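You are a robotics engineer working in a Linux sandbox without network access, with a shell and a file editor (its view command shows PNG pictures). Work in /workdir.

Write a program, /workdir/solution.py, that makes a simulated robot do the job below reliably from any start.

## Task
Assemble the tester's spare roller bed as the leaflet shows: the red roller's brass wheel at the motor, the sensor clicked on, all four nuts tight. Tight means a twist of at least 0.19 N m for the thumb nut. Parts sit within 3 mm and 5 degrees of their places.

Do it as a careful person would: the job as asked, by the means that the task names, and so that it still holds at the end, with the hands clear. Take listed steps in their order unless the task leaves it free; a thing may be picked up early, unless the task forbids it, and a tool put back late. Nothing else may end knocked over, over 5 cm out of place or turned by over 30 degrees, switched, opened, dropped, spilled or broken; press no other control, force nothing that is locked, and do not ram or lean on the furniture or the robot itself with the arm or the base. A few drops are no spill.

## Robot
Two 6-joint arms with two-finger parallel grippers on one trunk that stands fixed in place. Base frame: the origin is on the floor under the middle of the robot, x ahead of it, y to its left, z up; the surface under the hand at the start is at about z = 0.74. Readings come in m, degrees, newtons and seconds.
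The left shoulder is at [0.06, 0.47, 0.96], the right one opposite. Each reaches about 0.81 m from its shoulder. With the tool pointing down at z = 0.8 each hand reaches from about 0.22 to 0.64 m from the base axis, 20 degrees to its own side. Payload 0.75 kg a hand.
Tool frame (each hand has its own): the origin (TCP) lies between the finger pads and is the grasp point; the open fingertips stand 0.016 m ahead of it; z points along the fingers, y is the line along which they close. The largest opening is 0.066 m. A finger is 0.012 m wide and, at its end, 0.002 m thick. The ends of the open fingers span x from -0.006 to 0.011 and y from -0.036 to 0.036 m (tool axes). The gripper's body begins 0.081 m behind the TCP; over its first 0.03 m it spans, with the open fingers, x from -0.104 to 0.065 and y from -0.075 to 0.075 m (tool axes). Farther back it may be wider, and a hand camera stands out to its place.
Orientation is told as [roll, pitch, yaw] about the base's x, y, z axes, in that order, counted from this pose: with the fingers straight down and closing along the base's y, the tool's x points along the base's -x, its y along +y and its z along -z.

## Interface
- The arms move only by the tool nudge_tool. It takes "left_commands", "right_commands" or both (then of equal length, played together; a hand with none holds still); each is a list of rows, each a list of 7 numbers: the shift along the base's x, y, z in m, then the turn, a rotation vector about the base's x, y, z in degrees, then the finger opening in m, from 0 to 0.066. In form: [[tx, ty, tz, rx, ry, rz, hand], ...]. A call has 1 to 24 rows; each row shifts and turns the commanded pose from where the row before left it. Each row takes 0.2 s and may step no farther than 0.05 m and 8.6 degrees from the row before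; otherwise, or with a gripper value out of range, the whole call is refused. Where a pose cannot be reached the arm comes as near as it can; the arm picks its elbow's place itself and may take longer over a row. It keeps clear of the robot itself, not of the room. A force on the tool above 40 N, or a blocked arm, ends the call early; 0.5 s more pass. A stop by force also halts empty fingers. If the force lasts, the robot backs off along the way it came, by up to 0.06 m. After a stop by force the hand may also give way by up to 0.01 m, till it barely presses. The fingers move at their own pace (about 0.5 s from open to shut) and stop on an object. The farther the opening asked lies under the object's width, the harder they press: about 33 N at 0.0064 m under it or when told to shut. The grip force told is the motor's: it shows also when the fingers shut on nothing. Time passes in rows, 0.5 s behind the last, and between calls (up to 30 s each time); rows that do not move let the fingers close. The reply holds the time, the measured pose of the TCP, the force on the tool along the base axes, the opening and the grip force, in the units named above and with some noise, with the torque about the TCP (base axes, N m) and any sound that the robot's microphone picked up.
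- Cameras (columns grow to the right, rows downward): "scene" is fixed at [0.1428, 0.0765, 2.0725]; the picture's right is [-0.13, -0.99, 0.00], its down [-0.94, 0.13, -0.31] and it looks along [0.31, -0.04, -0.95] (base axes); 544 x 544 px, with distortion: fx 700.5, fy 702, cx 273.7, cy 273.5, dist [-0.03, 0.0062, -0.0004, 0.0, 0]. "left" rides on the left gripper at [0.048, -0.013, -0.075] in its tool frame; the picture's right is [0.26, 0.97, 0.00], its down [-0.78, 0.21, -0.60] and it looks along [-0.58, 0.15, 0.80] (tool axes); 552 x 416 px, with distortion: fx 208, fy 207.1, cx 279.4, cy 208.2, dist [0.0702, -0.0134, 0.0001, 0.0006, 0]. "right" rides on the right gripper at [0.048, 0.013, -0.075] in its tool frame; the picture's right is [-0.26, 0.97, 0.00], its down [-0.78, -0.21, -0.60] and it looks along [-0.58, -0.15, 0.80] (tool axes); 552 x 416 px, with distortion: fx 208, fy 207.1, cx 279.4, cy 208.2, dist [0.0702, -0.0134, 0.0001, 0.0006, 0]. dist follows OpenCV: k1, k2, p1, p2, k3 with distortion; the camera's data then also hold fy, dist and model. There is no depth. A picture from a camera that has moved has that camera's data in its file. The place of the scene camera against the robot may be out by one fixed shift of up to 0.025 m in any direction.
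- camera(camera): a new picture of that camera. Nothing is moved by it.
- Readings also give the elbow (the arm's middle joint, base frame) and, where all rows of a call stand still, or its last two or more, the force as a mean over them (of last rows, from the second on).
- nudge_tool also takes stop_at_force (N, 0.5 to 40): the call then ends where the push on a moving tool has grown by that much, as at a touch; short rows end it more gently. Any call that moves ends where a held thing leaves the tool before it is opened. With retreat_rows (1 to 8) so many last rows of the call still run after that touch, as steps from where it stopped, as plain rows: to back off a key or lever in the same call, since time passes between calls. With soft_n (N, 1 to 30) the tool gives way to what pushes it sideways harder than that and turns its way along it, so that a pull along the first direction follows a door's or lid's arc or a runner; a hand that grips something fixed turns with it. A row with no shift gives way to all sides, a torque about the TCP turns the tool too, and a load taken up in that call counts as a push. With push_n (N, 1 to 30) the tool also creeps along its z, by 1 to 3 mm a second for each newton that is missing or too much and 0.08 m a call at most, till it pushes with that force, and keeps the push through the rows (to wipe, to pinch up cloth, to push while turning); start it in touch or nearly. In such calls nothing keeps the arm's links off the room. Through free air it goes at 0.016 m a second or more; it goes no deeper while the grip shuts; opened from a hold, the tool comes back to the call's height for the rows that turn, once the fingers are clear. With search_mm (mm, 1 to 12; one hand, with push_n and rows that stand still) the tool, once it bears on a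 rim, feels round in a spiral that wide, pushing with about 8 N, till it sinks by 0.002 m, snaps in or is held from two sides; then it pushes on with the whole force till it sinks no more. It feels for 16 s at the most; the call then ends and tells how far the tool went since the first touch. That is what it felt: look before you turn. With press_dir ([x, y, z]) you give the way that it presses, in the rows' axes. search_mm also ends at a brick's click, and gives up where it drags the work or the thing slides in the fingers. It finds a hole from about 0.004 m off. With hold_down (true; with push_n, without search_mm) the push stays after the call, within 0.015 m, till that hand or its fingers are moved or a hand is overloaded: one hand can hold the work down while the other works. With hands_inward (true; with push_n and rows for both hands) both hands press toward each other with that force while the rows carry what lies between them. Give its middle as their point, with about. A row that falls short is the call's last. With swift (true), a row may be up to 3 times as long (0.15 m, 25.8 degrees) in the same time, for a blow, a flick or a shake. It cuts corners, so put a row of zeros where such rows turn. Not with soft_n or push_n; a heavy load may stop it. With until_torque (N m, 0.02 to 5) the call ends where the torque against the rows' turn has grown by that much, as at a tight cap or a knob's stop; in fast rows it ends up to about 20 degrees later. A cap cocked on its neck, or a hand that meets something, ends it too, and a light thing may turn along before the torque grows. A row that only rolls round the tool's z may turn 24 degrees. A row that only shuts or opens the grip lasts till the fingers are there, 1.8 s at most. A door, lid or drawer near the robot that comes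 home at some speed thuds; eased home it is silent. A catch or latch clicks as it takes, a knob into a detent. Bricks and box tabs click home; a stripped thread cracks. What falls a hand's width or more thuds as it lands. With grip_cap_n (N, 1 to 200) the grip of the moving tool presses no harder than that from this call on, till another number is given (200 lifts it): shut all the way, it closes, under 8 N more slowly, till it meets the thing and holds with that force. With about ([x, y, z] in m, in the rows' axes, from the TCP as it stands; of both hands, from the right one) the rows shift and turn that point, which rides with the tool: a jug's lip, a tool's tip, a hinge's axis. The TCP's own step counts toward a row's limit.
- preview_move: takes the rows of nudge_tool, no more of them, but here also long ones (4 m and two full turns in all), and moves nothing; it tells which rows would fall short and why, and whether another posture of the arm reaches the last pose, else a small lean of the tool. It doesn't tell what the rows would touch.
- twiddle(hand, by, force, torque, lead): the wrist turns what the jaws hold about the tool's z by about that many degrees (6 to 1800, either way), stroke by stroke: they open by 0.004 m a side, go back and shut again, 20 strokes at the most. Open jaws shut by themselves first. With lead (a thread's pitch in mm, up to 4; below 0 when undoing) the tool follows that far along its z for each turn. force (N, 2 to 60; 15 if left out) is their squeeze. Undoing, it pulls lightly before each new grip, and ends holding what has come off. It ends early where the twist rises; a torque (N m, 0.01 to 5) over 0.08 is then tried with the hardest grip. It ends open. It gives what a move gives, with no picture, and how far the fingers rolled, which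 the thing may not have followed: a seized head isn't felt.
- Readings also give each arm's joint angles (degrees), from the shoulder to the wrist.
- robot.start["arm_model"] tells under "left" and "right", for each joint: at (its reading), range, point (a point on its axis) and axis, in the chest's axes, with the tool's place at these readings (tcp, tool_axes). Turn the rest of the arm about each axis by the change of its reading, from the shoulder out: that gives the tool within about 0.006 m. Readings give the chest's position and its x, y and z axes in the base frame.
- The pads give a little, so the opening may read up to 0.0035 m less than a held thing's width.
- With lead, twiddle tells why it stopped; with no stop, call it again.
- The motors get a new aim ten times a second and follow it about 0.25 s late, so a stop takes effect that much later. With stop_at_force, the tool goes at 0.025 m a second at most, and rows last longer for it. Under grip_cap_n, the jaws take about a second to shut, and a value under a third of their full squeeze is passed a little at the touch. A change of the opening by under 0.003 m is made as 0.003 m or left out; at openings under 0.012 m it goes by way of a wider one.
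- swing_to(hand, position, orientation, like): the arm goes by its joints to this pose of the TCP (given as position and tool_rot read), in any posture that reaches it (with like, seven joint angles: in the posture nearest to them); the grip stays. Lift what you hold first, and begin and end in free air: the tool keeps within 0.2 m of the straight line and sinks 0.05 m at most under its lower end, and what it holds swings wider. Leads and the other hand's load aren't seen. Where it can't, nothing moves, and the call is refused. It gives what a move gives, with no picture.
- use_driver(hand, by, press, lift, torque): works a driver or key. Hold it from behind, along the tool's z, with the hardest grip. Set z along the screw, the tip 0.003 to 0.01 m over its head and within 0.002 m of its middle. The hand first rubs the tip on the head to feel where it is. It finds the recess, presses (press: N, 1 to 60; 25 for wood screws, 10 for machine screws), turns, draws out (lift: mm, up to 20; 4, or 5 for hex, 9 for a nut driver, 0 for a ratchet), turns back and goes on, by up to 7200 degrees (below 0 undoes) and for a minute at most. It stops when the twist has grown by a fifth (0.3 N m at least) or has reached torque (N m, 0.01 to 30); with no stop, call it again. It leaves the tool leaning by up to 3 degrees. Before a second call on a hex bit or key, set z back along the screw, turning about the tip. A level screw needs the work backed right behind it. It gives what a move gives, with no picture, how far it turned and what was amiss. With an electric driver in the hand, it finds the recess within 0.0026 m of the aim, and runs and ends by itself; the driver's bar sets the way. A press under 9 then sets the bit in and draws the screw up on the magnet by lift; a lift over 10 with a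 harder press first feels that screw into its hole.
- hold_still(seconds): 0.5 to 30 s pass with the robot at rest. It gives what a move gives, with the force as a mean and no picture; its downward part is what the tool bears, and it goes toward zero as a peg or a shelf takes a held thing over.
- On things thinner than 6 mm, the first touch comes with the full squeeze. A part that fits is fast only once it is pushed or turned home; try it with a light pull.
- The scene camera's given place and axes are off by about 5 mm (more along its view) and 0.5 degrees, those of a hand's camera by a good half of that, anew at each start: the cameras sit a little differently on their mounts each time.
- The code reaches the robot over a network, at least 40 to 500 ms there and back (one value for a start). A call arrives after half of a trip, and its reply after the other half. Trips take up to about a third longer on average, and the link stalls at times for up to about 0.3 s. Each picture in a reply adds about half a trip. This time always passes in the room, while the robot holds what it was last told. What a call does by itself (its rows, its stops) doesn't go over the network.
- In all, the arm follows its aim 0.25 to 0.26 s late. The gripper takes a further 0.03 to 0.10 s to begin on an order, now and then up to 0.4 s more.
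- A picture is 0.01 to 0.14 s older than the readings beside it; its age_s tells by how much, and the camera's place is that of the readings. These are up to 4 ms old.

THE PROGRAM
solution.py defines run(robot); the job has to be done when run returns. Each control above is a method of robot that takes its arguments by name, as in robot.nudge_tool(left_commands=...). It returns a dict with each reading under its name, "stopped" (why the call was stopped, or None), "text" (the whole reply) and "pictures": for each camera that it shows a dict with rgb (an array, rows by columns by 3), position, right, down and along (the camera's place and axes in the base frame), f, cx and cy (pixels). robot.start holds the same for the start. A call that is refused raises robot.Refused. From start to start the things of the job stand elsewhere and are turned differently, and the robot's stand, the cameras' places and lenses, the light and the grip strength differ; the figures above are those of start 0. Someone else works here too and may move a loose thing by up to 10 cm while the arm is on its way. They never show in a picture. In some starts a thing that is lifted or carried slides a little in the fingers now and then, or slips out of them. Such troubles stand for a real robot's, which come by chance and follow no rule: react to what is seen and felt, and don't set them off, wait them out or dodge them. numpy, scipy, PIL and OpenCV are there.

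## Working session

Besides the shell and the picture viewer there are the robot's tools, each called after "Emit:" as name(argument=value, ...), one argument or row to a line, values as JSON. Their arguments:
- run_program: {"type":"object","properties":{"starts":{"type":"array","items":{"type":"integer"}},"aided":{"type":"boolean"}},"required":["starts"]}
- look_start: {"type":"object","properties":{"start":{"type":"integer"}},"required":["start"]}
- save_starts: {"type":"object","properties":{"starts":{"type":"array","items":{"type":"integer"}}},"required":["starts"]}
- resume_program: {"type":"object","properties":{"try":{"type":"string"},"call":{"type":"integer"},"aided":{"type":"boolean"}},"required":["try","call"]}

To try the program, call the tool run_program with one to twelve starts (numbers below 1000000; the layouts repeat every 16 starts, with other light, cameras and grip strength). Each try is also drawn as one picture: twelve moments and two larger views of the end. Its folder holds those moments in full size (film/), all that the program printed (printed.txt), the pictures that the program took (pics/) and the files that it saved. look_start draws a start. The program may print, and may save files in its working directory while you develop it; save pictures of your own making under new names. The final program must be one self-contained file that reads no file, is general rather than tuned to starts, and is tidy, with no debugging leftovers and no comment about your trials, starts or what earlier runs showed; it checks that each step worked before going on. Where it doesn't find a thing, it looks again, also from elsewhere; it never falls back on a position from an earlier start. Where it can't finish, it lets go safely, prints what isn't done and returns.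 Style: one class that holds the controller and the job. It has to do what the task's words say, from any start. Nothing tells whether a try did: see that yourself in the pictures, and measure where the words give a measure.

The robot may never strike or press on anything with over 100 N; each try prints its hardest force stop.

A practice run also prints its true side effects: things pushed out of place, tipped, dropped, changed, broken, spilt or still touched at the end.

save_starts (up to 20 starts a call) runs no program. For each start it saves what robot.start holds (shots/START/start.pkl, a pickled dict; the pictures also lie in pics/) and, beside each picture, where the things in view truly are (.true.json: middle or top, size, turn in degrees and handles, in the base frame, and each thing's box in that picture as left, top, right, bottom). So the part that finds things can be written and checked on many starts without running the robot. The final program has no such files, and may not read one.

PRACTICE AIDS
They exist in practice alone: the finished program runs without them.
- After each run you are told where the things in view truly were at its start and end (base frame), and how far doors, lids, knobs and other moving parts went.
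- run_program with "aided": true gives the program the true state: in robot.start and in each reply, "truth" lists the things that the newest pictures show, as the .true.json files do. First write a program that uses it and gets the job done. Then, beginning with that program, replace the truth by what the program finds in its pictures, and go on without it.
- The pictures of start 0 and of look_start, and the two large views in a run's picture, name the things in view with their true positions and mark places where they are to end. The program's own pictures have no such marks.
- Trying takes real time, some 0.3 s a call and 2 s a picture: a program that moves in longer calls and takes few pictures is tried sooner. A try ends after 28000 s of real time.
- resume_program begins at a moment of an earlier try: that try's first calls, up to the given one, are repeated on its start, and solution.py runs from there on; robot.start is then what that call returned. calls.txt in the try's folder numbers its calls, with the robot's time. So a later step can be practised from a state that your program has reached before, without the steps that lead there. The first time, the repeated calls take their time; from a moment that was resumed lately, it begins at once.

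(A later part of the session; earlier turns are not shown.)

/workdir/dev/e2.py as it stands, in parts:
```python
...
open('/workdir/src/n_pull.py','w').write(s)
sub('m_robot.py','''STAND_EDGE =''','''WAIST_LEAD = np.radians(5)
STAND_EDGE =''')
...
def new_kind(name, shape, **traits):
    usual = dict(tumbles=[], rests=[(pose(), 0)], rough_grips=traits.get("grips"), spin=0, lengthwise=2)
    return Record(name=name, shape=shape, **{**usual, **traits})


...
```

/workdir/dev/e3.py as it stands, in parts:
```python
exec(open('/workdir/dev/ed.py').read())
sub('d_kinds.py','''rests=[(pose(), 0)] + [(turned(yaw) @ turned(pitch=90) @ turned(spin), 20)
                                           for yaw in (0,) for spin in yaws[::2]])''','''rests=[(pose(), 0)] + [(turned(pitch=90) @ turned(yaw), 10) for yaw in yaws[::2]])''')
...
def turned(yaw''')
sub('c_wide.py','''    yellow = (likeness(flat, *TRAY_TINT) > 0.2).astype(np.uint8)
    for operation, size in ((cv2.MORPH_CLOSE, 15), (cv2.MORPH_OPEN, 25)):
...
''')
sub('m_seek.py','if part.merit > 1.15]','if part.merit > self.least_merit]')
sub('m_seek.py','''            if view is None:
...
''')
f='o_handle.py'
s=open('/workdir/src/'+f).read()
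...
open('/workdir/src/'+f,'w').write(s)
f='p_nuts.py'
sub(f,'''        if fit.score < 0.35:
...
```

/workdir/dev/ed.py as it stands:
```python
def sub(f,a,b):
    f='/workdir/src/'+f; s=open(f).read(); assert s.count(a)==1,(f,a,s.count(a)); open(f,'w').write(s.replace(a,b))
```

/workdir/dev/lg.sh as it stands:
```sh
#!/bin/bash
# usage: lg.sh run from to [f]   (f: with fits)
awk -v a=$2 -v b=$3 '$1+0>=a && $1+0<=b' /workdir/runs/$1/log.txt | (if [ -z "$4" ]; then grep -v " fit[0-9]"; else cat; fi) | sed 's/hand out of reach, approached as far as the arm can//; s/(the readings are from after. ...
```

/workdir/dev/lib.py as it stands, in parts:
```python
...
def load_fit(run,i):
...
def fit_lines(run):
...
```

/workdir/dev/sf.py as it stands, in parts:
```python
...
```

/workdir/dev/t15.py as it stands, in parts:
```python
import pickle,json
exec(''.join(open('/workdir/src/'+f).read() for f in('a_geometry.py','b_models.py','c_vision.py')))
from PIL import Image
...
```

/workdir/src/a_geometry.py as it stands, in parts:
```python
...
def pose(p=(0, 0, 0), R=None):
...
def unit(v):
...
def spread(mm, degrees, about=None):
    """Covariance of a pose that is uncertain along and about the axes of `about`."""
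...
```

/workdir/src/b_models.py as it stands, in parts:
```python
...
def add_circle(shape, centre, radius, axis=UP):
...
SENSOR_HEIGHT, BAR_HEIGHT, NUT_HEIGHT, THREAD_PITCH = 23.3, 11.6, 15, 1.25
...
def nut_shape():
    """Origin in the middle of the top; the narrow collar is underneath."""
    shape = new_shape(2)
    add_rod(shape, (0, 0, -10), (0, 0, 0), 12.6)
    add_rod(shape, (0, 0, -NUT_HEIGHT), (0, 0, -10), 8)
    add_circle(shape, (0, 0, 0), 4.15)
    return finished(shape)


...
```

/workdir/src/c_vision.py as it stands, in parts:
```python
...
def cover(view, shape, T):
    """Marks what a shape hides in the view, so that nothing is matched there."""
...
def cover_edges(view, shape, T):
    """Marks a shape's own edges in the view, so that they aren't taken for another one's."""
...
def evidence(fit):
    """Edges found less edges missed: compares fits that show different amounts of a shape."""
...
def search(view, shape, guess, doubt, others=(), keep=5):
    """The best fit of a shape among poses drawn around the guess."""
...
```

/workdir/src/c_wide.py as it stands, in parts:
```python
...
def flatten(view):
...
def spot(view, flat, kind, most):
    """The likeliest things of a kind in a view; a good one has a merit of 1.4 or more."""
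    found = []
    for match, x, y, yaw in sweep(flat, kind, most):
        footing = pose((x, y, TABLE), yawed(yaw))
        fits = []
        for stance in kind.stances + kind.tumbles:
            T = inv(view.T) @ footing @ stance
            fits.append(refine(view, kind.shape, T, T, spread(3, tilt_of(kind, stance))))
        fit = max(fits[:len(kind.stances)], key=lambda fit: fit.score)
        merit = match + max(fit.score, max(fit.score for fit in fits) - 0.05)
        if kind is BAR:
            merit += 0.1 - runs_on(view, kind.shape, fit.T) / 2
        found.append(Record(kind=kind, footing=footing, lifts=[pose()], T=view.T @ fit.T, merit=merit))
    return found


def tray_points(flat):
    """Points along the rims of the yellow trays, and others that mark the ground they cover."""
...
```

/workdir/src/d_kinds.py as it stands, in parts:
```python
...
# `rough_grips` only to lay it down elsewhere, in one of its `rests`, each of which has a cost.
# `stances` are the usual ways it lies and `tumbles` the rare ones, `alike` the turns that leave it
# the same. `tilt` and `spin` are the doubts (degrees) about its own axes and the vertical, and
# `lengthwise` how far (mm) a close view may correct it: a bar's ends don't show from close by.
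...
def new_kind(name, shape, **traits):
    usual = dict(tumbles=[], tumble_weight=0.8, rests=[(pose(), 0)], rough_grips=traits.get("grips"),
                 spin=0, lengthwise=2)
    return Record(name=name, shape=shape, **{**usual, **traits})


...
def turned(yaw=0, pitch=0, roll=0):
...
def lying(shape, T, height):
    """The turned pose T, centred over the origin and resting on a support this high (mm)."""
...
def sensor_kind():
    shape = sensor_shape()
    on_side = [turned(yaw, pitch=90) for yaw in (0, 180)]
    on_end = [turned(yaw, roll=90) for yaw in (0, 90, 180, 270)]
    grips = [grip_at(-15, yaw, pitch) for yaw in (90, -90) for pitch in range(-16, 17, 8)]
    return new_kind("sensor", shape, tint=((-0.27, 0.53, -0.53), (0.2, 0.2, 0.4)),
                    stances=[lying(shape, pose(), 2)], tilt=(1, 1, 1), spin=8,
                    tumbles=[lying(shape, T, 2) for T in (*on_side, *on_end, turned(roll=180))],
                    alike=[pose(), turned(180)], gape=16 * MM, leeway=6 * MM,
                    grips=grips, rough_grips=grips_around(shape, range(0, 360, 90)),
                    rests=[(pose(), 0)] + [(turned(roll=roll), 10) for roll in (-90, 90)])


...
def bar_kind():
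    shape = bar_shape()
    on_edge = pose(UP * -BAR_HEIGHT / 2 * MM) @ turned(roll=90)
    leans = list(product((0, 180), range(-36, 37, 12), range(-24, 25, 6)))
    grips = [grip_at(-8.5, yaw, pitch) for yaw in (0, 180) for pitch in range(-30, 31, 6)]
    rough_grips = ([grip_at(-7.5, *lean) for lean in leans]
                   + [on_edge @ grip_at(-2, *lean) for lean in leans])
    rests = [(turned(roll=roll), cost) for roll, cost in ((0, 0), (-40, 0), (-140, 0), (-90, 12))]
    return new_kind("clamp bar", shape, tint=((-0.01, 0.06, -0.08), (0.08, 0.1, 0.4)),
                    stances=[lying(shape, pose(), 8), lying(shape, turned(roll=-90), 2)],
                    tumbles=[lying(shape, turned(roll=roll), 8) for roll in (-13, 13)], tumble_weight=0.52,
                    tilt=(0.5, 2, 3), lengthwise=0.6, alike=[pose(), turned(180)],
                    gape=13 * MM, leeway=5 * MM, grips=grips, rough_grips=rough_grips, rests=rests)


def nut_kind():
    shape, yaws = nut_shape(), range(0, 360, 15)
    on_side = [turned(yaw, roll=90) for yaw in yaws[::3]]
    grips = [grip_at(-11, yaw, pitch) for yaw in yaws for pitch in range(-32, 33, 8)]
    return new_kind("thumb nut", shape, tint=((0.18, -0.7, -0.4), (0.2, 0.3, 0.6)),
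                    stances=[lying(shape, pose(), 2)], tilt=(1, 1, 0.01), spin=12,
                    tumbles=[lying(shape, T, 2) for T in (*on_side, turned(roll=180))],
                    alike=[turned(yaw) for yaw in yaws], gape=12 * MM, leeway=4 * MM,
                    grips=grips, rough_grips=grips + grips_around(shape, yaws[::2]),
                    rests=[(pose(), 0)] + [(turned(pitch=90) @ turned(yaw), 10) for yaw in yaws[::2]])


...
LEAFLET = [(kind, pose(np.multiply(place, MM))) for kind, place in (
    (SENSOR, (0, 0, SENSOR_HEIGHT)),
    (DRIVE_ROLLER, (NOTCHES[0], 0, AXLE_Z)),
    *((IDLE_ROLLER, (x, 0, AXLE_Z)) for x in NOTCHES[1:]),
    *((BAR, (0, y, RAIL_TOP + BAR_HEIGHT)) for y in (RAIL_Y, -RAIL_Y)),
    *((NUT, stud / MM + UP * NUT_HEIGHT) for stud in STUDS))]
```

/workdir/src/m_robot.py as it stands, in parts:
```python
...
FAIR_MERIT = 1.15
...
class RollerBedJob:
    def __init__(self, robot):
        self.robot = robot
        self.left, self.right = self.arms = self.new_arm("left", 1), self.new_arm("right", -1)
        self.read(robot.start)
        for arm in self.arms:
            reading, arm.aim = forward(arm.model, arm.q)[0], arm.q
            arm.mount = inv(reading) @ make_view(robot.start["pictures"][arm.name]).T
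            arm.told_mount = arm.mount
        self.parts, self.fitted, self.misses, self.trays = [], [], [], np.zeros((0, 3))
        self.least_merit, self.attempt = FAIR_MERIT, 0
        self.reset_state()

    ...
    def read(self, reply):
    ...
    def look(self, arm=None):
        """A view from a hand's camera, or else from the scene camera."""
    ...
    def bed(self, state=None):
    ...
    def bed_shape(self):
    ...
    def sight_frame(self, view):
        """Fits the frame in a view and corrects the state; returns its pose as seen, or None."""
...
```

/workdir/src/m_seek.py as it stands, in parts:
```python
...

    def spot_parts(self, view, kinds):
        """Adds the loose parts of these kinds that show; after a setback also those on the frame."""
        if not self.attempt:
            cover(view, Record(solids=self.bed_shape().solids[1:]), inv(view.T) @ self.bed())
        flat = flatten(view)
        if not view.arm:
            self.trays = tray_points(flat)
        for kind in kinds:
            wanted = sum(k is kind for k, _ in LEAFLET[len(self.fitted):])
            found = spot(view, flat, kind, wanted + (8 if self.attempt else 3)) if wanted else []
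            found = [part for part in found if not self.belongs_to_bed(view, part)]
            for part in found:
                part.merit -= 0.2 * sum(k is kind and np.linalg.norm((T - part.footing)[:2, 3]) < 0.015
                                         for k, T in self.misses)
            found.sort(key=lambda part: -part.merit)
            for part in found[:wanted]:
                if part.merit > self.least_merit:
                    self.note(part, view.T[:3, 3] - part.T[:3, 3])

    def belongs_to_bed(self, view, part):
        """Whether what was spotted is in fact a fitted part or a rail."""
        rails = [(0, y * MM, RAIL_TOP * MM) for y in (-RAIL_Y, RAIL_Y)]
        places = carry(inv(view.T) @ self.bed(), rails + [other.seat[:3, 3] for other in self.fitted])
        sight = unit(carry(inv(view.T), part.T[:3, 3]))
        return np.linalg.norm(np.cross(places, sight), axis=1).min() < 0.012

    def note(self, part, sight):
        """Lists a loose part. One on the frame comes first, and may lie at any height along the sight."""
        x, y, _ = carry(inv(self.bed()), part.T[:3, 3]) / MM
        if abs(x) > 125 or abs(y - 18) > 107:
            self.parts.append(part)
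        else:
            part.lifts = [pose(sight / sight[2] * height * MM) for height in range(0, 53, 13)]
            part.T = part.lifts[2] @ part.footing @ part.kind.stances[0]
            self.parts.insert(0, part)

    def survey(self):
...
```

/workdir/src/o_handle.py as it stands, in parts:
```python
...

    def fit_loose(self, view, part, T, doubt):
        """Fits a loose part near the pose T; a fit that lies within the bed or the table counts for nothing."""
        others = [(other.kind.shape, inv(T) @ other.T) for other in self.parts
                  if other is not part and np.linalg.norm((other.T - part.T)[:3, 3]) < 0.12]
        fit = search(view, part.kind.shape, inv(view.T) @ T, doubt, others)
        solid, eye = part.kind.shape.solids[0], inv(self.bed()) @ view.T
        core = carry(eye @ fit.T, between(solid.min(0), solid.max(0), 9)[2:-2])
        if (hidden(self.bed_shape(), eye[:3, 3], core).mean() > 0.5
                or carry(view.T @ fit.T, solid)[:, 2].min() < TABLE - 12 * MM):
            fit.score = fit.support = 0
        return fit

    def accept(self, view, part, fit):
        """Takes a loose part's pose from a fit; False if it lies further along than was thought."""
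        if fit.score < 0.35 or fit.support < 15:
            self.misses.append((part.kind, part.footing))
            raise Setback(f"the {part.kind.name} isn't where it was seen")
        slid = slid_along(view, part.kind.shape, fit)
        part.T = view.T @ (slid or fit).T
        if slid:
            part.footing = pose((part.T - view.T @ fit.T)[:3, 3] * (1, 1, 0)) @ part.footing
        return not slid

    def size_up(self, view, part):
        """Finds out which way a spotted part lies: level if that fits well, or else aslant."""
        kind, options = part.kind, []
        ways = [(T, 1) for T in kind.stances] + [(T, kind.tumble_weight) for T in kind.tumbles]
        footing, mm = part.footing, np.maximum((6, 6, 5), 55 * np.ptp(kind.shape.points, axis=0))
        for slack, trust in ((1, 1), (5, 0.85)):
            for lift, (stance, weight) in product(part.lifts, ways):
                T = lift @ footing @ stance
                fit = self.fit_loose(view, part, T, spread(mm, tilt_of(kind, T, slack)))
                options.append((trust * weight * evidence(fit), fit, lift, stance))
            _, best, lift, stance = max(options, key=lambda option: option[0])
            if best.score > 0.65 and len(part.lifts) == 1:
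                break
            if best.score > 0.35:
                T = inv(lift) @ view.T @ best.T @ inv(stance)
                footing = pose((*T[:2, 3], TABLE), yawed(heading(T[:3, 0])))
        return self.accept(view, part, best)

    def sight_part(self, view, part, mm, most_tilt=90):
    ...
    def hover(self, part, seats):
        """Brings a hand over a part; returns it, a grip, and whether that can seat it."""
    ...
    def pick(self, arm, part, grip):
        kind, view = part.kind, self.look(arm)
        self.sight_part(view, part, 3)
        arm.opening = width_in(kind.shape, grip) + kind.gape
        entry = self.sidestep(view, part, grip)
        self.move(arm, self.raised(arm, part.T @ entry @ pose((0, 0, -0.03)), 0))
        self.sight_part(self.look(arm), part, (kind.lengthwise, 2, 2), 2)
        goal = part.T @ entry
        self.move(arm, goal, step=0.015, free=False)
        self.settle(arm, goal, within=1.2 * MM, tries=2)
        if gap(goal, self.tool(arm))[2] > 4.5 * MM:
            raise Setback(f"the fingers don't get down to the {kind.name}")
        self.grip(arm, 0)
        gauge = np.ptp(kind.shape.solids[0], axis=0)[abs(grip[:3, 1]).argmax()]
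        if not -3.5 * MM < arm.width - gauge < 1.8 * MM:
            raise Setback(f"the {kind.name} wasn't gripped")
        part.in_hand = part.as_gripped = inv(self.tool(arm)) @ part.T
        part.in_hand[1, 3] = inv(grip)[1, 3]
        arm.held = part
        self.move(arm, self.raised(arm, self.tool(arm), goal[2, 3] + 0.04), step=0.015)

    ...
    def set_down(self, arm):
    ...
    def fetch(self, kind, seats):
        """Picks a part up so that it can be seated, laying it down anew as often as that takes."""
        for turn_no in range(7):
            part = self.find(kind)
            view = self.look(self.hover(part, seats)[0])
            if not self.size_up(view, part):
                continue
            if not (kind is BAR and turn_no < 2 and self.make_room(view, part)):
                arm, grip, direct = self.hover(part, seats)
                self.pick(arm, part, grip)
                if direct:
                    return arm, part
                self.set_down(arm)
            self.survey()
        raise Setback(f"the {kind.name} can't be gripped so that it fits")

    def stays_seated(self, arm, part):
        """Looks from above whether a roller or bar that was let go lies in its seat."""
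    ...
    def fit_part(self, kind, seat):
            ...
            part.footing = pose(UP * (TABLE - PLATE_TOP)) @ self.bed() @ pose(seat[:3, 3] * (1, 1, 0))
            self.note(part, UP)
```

View /workdir/pics/a.png

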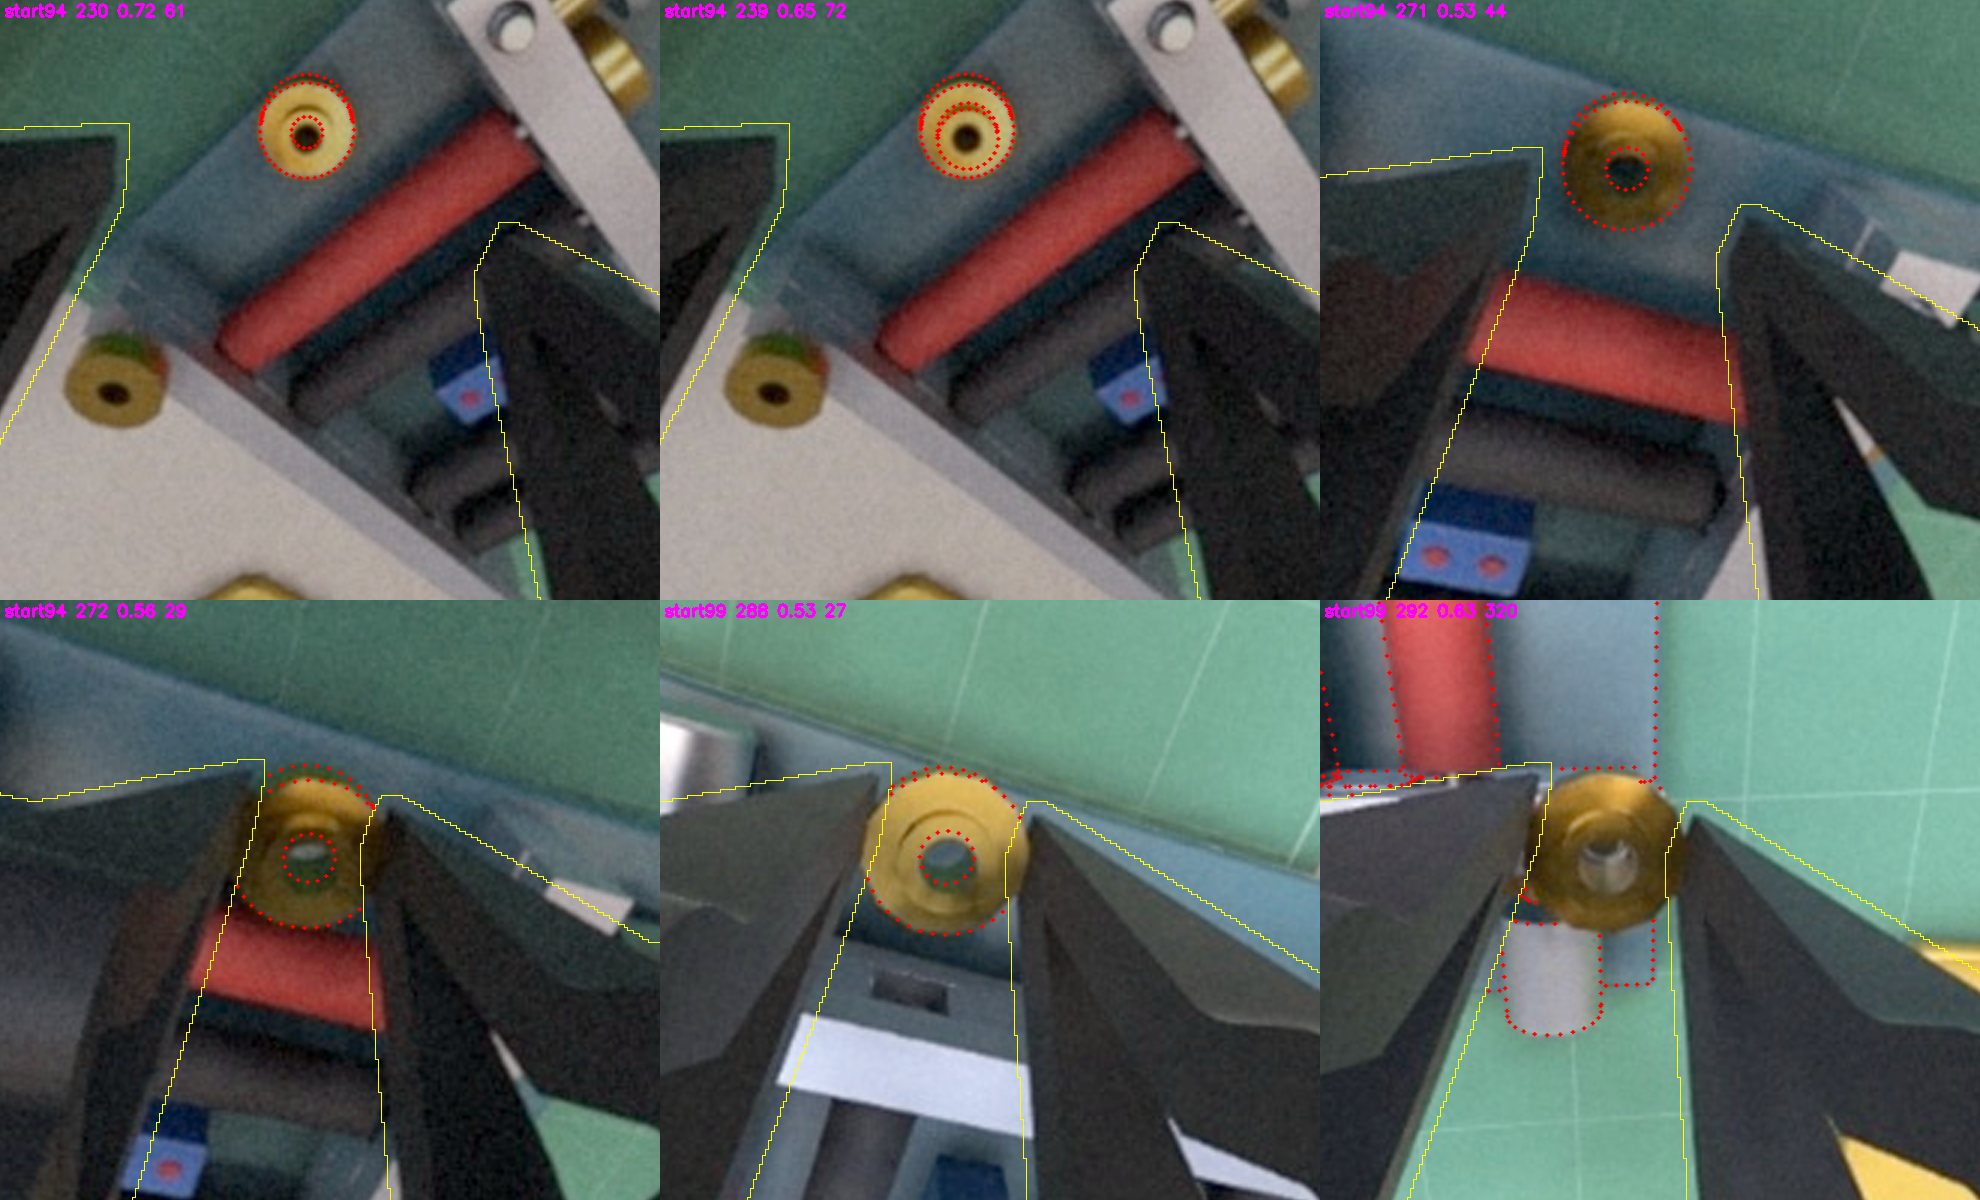

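```bash
cd /workdir; python3 - <<'E'
import sys; sys.path.insert(0,'dev')
from ed import sub
sub('b_models.py','''    add_circle(shape, (0, 0, 0), 4.15)
''','''    for z in (0, -NUT_HEIGHT):
        add_circle(shape, (0, 0, z), 4.15)
''')
E
grep -l "pick .*tilt 1[78][0-9]" runs/0[34]*/log.txt; grep -H "thumb nut .*tilt 1[78][0-9]" runs/0[34]*/log.txt | cut -c1-120 | head; grep -c . /dev/null; for r in 042_start94 042_start99 042_start98; do echo $r; awk '/==== thumb/{f=1} f&&/ pick |SETBACK|accept/' runs/$r/log.txt | cut -c1-90 | head -40 | grep -v accept; done
```

```text
runs/042_start100/log.txt
runs/042_start101/log.txt
runs/042_start94/log.txt
runs/042_start94/log.txt:   TRUE thumb nut [-101.7    10.17    7.  ] yaw 21 tilt 180
0
042_start94
320 pick right [ 392.33 -391.33  754.91] tilt 0 lean 0 roll -0 yaw -1
326   pick -> 0.0231 [ 0.09  0.05 -1.   -0.06 -0.09  0.06]
341 pick right [ 434.1  -321.29  759.73] tilt 0 lean 0 roll 0 yaw -5
347   pick -> 0.0247 [ 0.15  0.04 -0.32 -0.03 -0.02 -0.13]
350 SETBACK in INJECTED DROP thumb nut [-71.6   10.08 107.  ]
353 SETBACK in fit_part : dropped
362 pick left [260.03  -4.55 768.54] tilt 0 lean 8 roll -0 yaw -0
369   pick -> 0.0231 [ 0.18  0.   -0.79  0.06  0.07 -0.13]
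446 SETBACK in fit_part : the thumb nut won't go on
461 pick left [319.05 202.51 752.46] tilt 0 lean 0 roll -0 yaw -60
467   pick -> 0.023 [ 0.02 -0.03 -0.02  0.2  -0.01  0.16]
551 SETBACK in fit_part : the thumb nut won't go on
586 pick left [318.28 157.52 742.53] tilt 180 lean 45 roll -0 yaw 60
592   pick -> 0.023 [-0.03  0.05  0.65  0.08 -0.03 -0.21]
605 pick right [ 447.85 -276.09  760.25] tilt 0 lean 0 roll -0 yaw 41
612   pick -> 0.0248 [-0.48 -0.28  1.72 -0.03  0.04 -0.06]
042_start99
341 pick right [ 509.24 -180.77  759.26] tilt 0 lean 8 roll -0 yaw 35
349   pick -> 0.0244 [-0.75  0.75 -0.38  0.3   0.05  0.11]
370 pick right [ 486.37 -233.06  758.22] tilt 0 lean 24 roll -0 yaw 60
378   pick -> 0.0232 [-0.81 -1.4  -0.11  0.11  0.05 -0.09]
381 SETBACK in INJECTED DROP thumb nut [-38.02  74.74 107.  ]
384 SETBACK in fit_part : dropped
398 pick left [434.85  33.   764.4 ] tilt 0 lean 16 roll 0 yaw -177
405   pick -> 0.0249 [ 0.96  0.96 -0.15 -0.05 -0.16 -0.05]
492 SETBACK in fit_part : the thumb nut won't go on
511 pick right [ 329.94 -292.44  753.9 ] tilt 0 lean 24 roll -0 yaw 105
519   pick -> 0.0232 [ 0.08 -0.3  -0.31 -0.05  0.1   0.18]
042_start98
275 pick right [ 299.91 -341.    754.19] tilt 0 lean 16 roll -0 yaw 90
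283   pick -> 0.0243 [-0.   -0.01 -0.21  0.07 -0.1   0.12]
300 pick right [ 464.76 -273.65  757.49] tilt 1 lean 32 roll -1 yaw 66
311 pick right [ 548.44 -227.66  756.84] tilt 1 lean 33 roll -0 yaw -18
318   pick -> 0.0249 [-0.63  0.36 -0.29 -0.02  0.13  0.06]
321 SETBACK in INJECTED DROP thumb nut [ -2.28  98.18 107.  ]
324 SETBACK in fit_part : dropped
333 pick left [432.2   27.73 769.32] tilt 0 lean 8 roll -0 yaw 11
340   pick -> 0.0232 [ 0.7   0.   -0.12  0.05  0.03  0.14]
```

```bash
cd /tmp/w; cat > /workdir/dev/t69.py <<'E'
exec(open('/workdir/dev/lib.py').read())
cv2.setNumThreads(1)
# upright against upside-down for every loose look at a nut
rng=np.random.default_rng(0); rows=[]
flip=pose((0,0,-0.015))@turned(roll=180)
for d in sorted(glob.glob('/workdir/runs/04[012]_start*'))[int(sys.argv[1])::2]:
    run=os.path.basename(d); L=list(fit_lines(run))
    for k,(n,i,name,l) in enumerate(L):
        if n is None and re.match(r'\d+ pick ',l):
            nxt=[x for x in L[k:k+8] if x[2]][:2]
            if len(nxt)<2 or nxt[0][2]!='thumb nut': continue
            tilt=int(l.split('tilt')[1].split()[0])
            if 20<tilt<160 or ('042' not in run and rng.random()<0.5): continue
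            res=[]
            for x in nxt:
                v,sh,guess,doubt,others,fit=load_fit(d,x[1]); T=fit.T@flip if tilt>160 else fit.T
                a,b=(search(v,NUT.shape,G,spread(3,(1,1,0.01))) for G in (T,T@flip))
                res+=[a.score,evidence(a),b.score,evidence(b)]
            print(run,l.split()[0],tilt,*['%.2f'%r for r in res],flush=True)
E
export OMP_NUM_THREADS=1 OPENBLAS_NUM_THREADS=1; (python3 /workdir/dev/t69.py 0 > A.txt 2>&1 &  python3 /workdir/dev/t69.py 1 > B.txt 2>&1; wait); cat A.txt B.txt | awk '{print $0, $7-$5, $11-$9}' > C.txt; wc -l C.txt; sort -k12,12gr C.txt | head -14; echo; sort -k13,13gr C.txt | head -8
```

```text
88 C.txt
042_start105 453 0 0.66 27.68 0.61 35.58 0.57 19.87 0.57 29.85 7.9 9.98
042_start94 461 0 0.72 32.94 0.64 39.39 0.59 21.84 0.52 24.07 6.45 2.23
042_start99 398 0 0.82 36.29 0.70 40.46 0.83 35.15 0.70 38.72 4.17 3.57
042_start94 362 0 0.74 34.17 0.61 35.71 0.54 16.81 0.52 23.77 1.54 6.96
042_start94 586 180 0.74 34.48 0.62 35.73 0.64 26.61 0.59 32.80 1.25 6.19
042_start101 373 0 0.67 29.47 0.45 14.76 0.74 38.51 0.46 16.09 -14.71 -22.42
042_start98 311 1 0.65 27.34 0.42 11.11 0.77 40.92 0.32 -0.97 -16.23 -41.89
042_start101 351 0 0.66 28.34 0.42 11.66 0.71 35.89 0.34 1.22 -16.68 -34.67
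041_start77 677 0 0.60 23.10 0.38 5.93 0.51 15.59 0.24 -10.70 -17.17 -26.29
041_start37 350 0 0.79 39.94 0.50 21.87 0.84 48.30 0.36 2.99 -18.07 -45.31
041_start86 399 0 0.75 35.90 0.47 17.59 0.80 44.13 0.35 1.97 -18.31 -42.16
040_start69 303 0 0.79 39.31 0.49 20.67 0.84 47.80 0.50 20.50 -18.64 -27.3
041_start71 507 0 0.70 31.09 0.42 11.84 0.71 35.64 0.45 14.38 -19.25 -21.26
040_start79 525 0 0.67 29.08 0.40 9.18 0.78 41.15 0.44 13.13 -19.9 -28.02

042_start105 453 0 0.66 27.68 0.61 35.58 0.57 19.87 0.57 29.85 7.9 9.98
042_start94 362 0 0.74 34.17 0.61 35.71 0.54 16.81 0.52 23.77 1.54 6.96
042_start94 586 180 0.74 34.48 0.62 35.73 0.64 26.61 0.59 32.80 1.25 6.19
042_start99 398 0 0.82 36.29 0.70 40.46 0.83 35.15 0.70 38.72 4.17 3.57
042_start94 461 0 0.72 32.94 0.64 39.39 0.59 21.84 0.52 24.07 6.45 2.23
042_start98 300 1 0.80 40.85 0.49 20.89 0.03 -28.46 0.03 -35.93 -19.96 -7.47
042_start101 396 0 0.59 22.04 0.31 -2.41 0.05 -24.20 0.05 -35.91 -24.45 -11.71
040_start76 286 0 0.67 28.47 0.39 7.93 0.01 -26.51 0.01 -39.99 -20.54 -13.48
```

```bash
cd /workdir; python3 - <<'E'
import sys; sys.path.insert(0,'dev')
from ed import sub
sub('d_kinds.py','''# `stances` are the usual ways it lies and `tumbles` the rare ones, `alike` the turns that leave it
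# the same. `tilt`''','''# `stances` are the usual ways it lies, `tumbles` the rare ones, each with a weight for its evidence,
# and `alike` the turns that leave it the same. `tilt`''')
sub('d_kinds.py','''usual = dict(tumbles=[], tumble_weight=0.8, rests''','''usual = dict(tumbles=[], rests''')
sub('d_kinds.py','''tumbles=[lying(shape, T, 2) for T in (*on_side, *on_end, turned(roll=180))],''','''tumbles=[(lying(shape, T, 2), 0.8) for T in (*on_side, *on_end, turned(roll=180))],''')
sub('d_kinds.py','''tumbles=[lying(shape, turned(roll=roll), 8) for roll in (-13, 13)], tumble_weight=0.52,''','''tumbles=[(lying(shape, turned(roll=roll), 8), 0.52) for roll in (-13, 13)],''')
sub('d_kinds.py','''    on_side = [turned(yaw, roll=90) for yaw in yaws[::3]]
''','''    tumbles = [(turned(yaw, roll=90), 0.8) for yaw in yaws[::3]] + [(turned(roll=180), 1.2)]
''')
sub('d_kinds.py','''tumbles=[lying(shape, T, 2) for T in (*on_side, turned(roll=180))],''','''tumbles=[(lying(shape, T, 2), weight) for T, weight in tumbles],''')
sub('c_wide.py','''for stance in kind.stances + kind.tumbles:''','''for stance in kind.stances + [T for T, _ in kind.tumbles]:''')
sub('o_handle.py','''[(T, kind.tumble_weight) for T in kind.tumbles]''','''kind.tumbles''')
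s=open('src/m_seek.py').read()
a=s.index('    def spot_parts'); b=s.index('    def note(')
s=s[:a]+'''    def spot_parts(self, view, kinds):
        """Adds the loose parts of these kinds that show; a dropped one that doesn't is sought on the frame."""
        whole = Record(**vars(view))
        cover(view, Record(solids=self.bed_shape().solids[1:]), inv(view.T) @ self.bed())
        flat = flatten(view)
        if not view.arm:
            self.trays = tray_points(flat)
        for kind in kinds:
            wanted = sum(k is kind for k, _ in LEAFLET[len(self.fitted):])
            found = self.credible(view, spot(view, flat, kind, wanted + 3)) if wanted else []
            if len(found) < wanted and kind.name in self.dropped:
                found = self.credible(whole, spot(whole, flatten(whole), kind, wanted + 8))
            for part in found[:wanted]:
                self.note(part, view.T[:3, 3] - part.T[:3, 3])

    def credible(self, view, spotted):
        """What was spotted, best first, without fitted parts and what proved false before."""
        for part in spotted:
            sight = unit(part.T[:3, 3] - view.T[:3, 3])
            seats = [(self.bed() @ other.seat - view.T)[:3, 3] for other in self.fitted]
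            part.merit -= sum(np.linalg.norm(np.cross(seat, sight)) < 0.012 for seat in seats)
            part.merit -= 0.2 * sum(kind is part.kind and np.linalg.norm((T - part.footing)[:2, 3]) < 0.015
                                    for kind, T in self.misses)
        return sorted((part for part in spotted if part.merit > self.least_merit), key=lambda part: -part.merit)

'''+s[b:]
open('src/m_seek.py','w').write(s)
sub('m_robot.py','''self.least_merit, self.attempt = FAIR_MERIT, 0''','''self.least_merit, self.attempt, self.dropped = FAIR_MERIT, 0, set()''')
sub('p_nuts.py','''                self.set_down(arm)
            arm.held = None
''','''                self.set_down(arm)
            elif arm.held:
                self.dropped.add(arm.held.kind.name)
            arm.held = None
''')
sub('o_handle.py','''            self.note(part, UP)''','''            self.note(part, UP)
            self.dropped.add(kind.name)''')
sub('o_handle.py','''    def fit_loose(self''','''    def look_at(self, arm, part):
        """A hand's view of a loose part; if that lies on the frame, the bed's own edges are left out."""
        view = self.look(arm)
        if part.on_frame:
            self.sight_frame(view)
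            cover_edges(view, self.bed_shape(), inv(view.T) @ self.bed())
        return view

    def fit_loose(self''')
sub('o_handle.py','''    def accept(self, view, part, fit):''','''    def accept(self, view, part, fit, least_score=0.35):''')
sub('o_handle.py','''if fit.score < 0.35 or fit.support < 15:''','''if fit.score < least_score or fit.support < 15:''')
sub('o_handle.py','''if best.score > 0.65 and len(part.lifts) == 1:''','''if best.score > 0.65 and not part.on_frame:''')
sub('o_handle.py','''        return self.accept(view, part, best)''','''        return self.accept(view, part, best, 0.5 if part.on_frame else 0.35)''')
sub('o_handle.py','''kind, view = part.kind, self.look(arm)''','''kind, view = part.kind, self.look_at(arm, part)''')
sub('o_handle.py','''self.sight_part(self.look(arm), part, (kind''','''self.sight_part(self.look_at(arm, part), part, (kind''')
sub('o_handle.py','''view = self.look(self.hover(part, seats)[0])''','''view = self.look_at(self.hover(part, seats)[0], part)''')
sub('m_seek.py','''        if abs(x) > 125 or abs(y - 18) > 107:
            self.parts.append(part)
        else:
            part.lifts = [pose(sight / sight[2] * height * MM) for height in range(0, 53, 13)]
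            part.T = part.lifts[2] @ part.footing @ part.kind.stances[0]
            self.parts.insert(0, part)
''','''        part.on_frame = abs(x) < 125 and abs(y - 18) < 107
        if part.on_frame:
            part.lifts = [pose(sight / sight[2] * height * MM) for height in range(0, 53, 13)]
            part.T = part.lifts[2] @ part.footing @ part.kind.stances[0]
        self.parts.insert(0 if part.on_frame else len(self.parts), part)
''')
E
dev/lg.sh 042_start97 196 452 | cut -c1-170 | grep -v "find_frame\|recover\|lower ->\|looks_seated" | head -70
```

```text
198 stays_seated -> True
198 fit_part ==== idle roller [33. 0.] t438
201 pick left [495.83 348.3 756.46] tilt 1 lean 1 roll 0 yaw 14
202 sidestep -> 0
207 pick -> 0.019 [-0. 0.17 0.16 0.17 -0.08 -0.02]
210 SETBACK in INJECTED DROP idle roller [ -9.38 -86.33 107. ]
213 SETBACK in fit_part : dropped
223 note -> STRAY idle roller 1.34 [-31.22 21.06 29. ]
223 spot_parts -> scene iler(395 -20 1.34) iler(510 305 1.43) cbar(532 -277 1.85) cbar(582 -277 1.82) tnut(467 -279 1.76) tnut(394 -332 1.68) tnut(467 -175 1.66) tnut(445
223 fit_part ==== idle roller [33. 0.] t490
226 accept -> True 0.39 [398.78 -15.68 781.21] tilt 23
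228 pick right [398.78 -15.68 781.21] tilt 23 lean 11 roll 0 yaw 88
229 SETBACK in accept : the idle roller isn't where it was seen
238 spot_parts -> scene iler(511 306 1.43) iler(441 433 1.25) cbar(532 -277 1.86) cbar(582 -276 1.83) tnut(467 -279 1.75) tnut(394 -332 1.68) tnut(466 -175 1.66) tnut(445
238 fit_part ==== idle roller [33. 0.] t537
241 pick left [507.06 301.8 757.1 ] tilt 0 lean 6 roll 0 yaw 14
242 sidestep -> 0
247 pick -> 0.019 [-0. 0.27 -1.14 -0.19 0.09 0.24]
262 stays_seated -> True
262 fit_part ==== idle roller [67. 0.] t584
264 accept -> False 0.41 [526.37 436.16 755.42] tilt 0
267 pick left [515.99 436. 758.33] tilt 0 lean 0 roll -0 yaw 0
268 sidestep -> 0
274 SETBACK in pick : the idle roller wasn't gripped
284 spot_parts -> scene iler(419 95 1.25) cbar(533 -277 1.85) cbar(583 -276 1.81) tnut(467 -279 1.75) tnut(394 -331 1.68) tnut(467 -175 1.65) tnut(445 -227 1.61)
284 fit_part ==== idle roller [67. 0.] t634
287 pick left [414.52 89.05 758.72] tilt 6 lean 21 roll -11 yaw -36
288 sidestep -> 9
291 STOPPED stopped in row 4 (left hand): the force on the tool passed its limit at 58 N 
293 SETBACK in move : stopped in row 4 (left hand): the force on the tool passed its limit at 58 N 
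302 spot_parts -> scene iler(441 436 1.25) cbar(533 -277 1.84) cbar(582 -276 1.82) tnut(467 -279 1.75) tnut(394 -331 1.68) tnut(467 -175 1.65) tnut(445 -227 1.61)
302 fit_part ==== idle roller [67. 0.] t673
305 pick left [440.48 445.27 758.83] tilt 8 lean 14 roll 0 yaw 0
306 sidestep -> 0
308 SETBACK in accept : the idle roller isn't where it was seen
311 calibrate ====
337 note -> STRAY idle roller 1.41 [32.3 20.43 29. ]
337 spot_parts -> scene iler(331 -20 1.41) cbar(530 -278 1.86) cbar(580 -277 1.84) tnut(465 -280 1.76) tnut(392 -332 1.68) tnut(465 -176 1.65) tnut(443 -228 1.61)
337 fit_part ==== idle roller [67. 0.] t753
340 accept -> True 0.48 [332.08 -2.06 782.81] tilt 0
343 pick left [332.08 -2.06 782.81] tilt 0 lean 6 roll -0 yaw -90
344 SETBACK in accept : the idle roller isn't where it was seen
353 spot_parts -> scene iler(518 436 1.23) cbar(530 -277 1.87) cbar(580 -277 1.83) tnut(465 -280 1.76) tnut(392 -332 1.68) tnut(465 -176 1.65) tnut(443 -228 1.62)
353 fit_part ==== idle roller [67. 0.] t799
356 pick left [520. 446.24 758.82] tilt 6 lean 12 roll 0 yaw 2
357 sidestep -> 0
361 SETBACK in pick : the idle roller wasn't gripped
371 spot_parts -> scene iler(517 438 1.23) cbar(530 -277 1.86) cbar(580 -277 1.83) tnut(465 -280 1.76) tnut(392 -332 1.68) tnut(465 -175 1.66) tnut(443 -227 1.61)
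371 fit_part ==== idle roller [67. 0.] t845
374 pick left [517.02 442.98 753.85] tilt 0 lean 6 roll -0 yaw 1
375 sidestep -> 0
379 SETBACK in pick : the idle roller wasn't gripped
383 calibrate ====
409 spot_parts -> scene iler(420 94 1.22) cbar(531 -277 1.84) cbar(580 -277 1.82) tnut(466 -280 1.77) tnut(392 -332 1.69) tnut(465 -175 1.65) tnut(443 -228 1.62)
409 fit_part ==== idle roller [67. 0.] t948
412 pick left [416.59 88.06 762.23] tilt 14 lean 22 roll -11 yaw -38
413 sidestep -> 9
416 STOPPED stopped in row 4 (left hand): the force on the tool passed its limit at 57 N 
418 SETBACK in move : stopped in row 4 (left hand): the force on the tool passed its limit at 57 N 
427 spot_parts -> scene iler(424 95 1.21) cbar(531 -277 1.84) cbar(580 -277 1.81) tnut(466 -280 1.77) tnut(392 -332 1.69) tnut(465 -175 1.67) tnut(444 -228 1.63)
427 fit_part ==== idle roller [67. 0.] t991
430 pick left [419.74 89.46 766.88] tilt 21 lean 23 roll -9 yaw -54
431 sidestep -> 9
438 pick -> 0.019 [ 0.12 0.42 0.57 0.2 -0.44 0.71]
451 stays_seated -> True
451 fit_part ==== clamp bar [ 0. 61.] t1042
```

```bash
cd /workdir; dev/lg.sh 042_start97 262 290 f | grep " fit[0-9]" | cut -c1-100; python3 dev/sf.py 042_start97:178 182 186 188 189 190
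```

```text
262 fit176 frame score 0.68 sup 819 [ 0.12 0.31 0.2 0.08 0.13 -0. ]
262 fit177 idle roller score 0.74 sup 105 [ 0.27 -1.12 0.04 0.1 -0. -0.06]
264 fit178 idle roller score 0.41 sup 60 [ 3.46 -3.37 -0.08 0.43 0. 1.19]
264 fit179 idle roller score 0.41 sup 59 [ 3.33 -1.64 1.17 -3.78 0. 0.77]
266 fit180 idle roller score 0.44 sup 62 [ 3.18 7.01 2.33 -0.2 0. 1.15]
266 fit181 idle roller score 0.44 sup 59 [ 3.35 6.73 -0.38 -3.14 -0. 1.08]
268 fit182 idle roller score 0.42 sup 61 [ 0.22 -0.48 0.86 0.04 0. 0.09]
270 fit183 idle roller score 0.43 sup 58 [ 0.36 -0.44 -0.03 -0.14 -0. -0.13]
281 fit184 frame score 0.68 sup 1337 [ 0.17 0.18 0.18 0.04 -0.04 -0.01]
286 fit185 idle roller score 0.45 sup 63 [ -8.13 -2.11 1.97 -0.26 -0. -12.57]
286 fit186 idle roller score 0.48 sup 70 [ -7.77 0.15 2.72 -6.17 0. -12.9 ]
288 fit187 idle roller score 0.44 sup 65 [-0.13 0.48 1.18 0.3 -0. -0.28]
290 fit188 idle roller score 0.38 sup 46 [-1.81 -0.54 -0.32 0.49 -0. -2.68]
```

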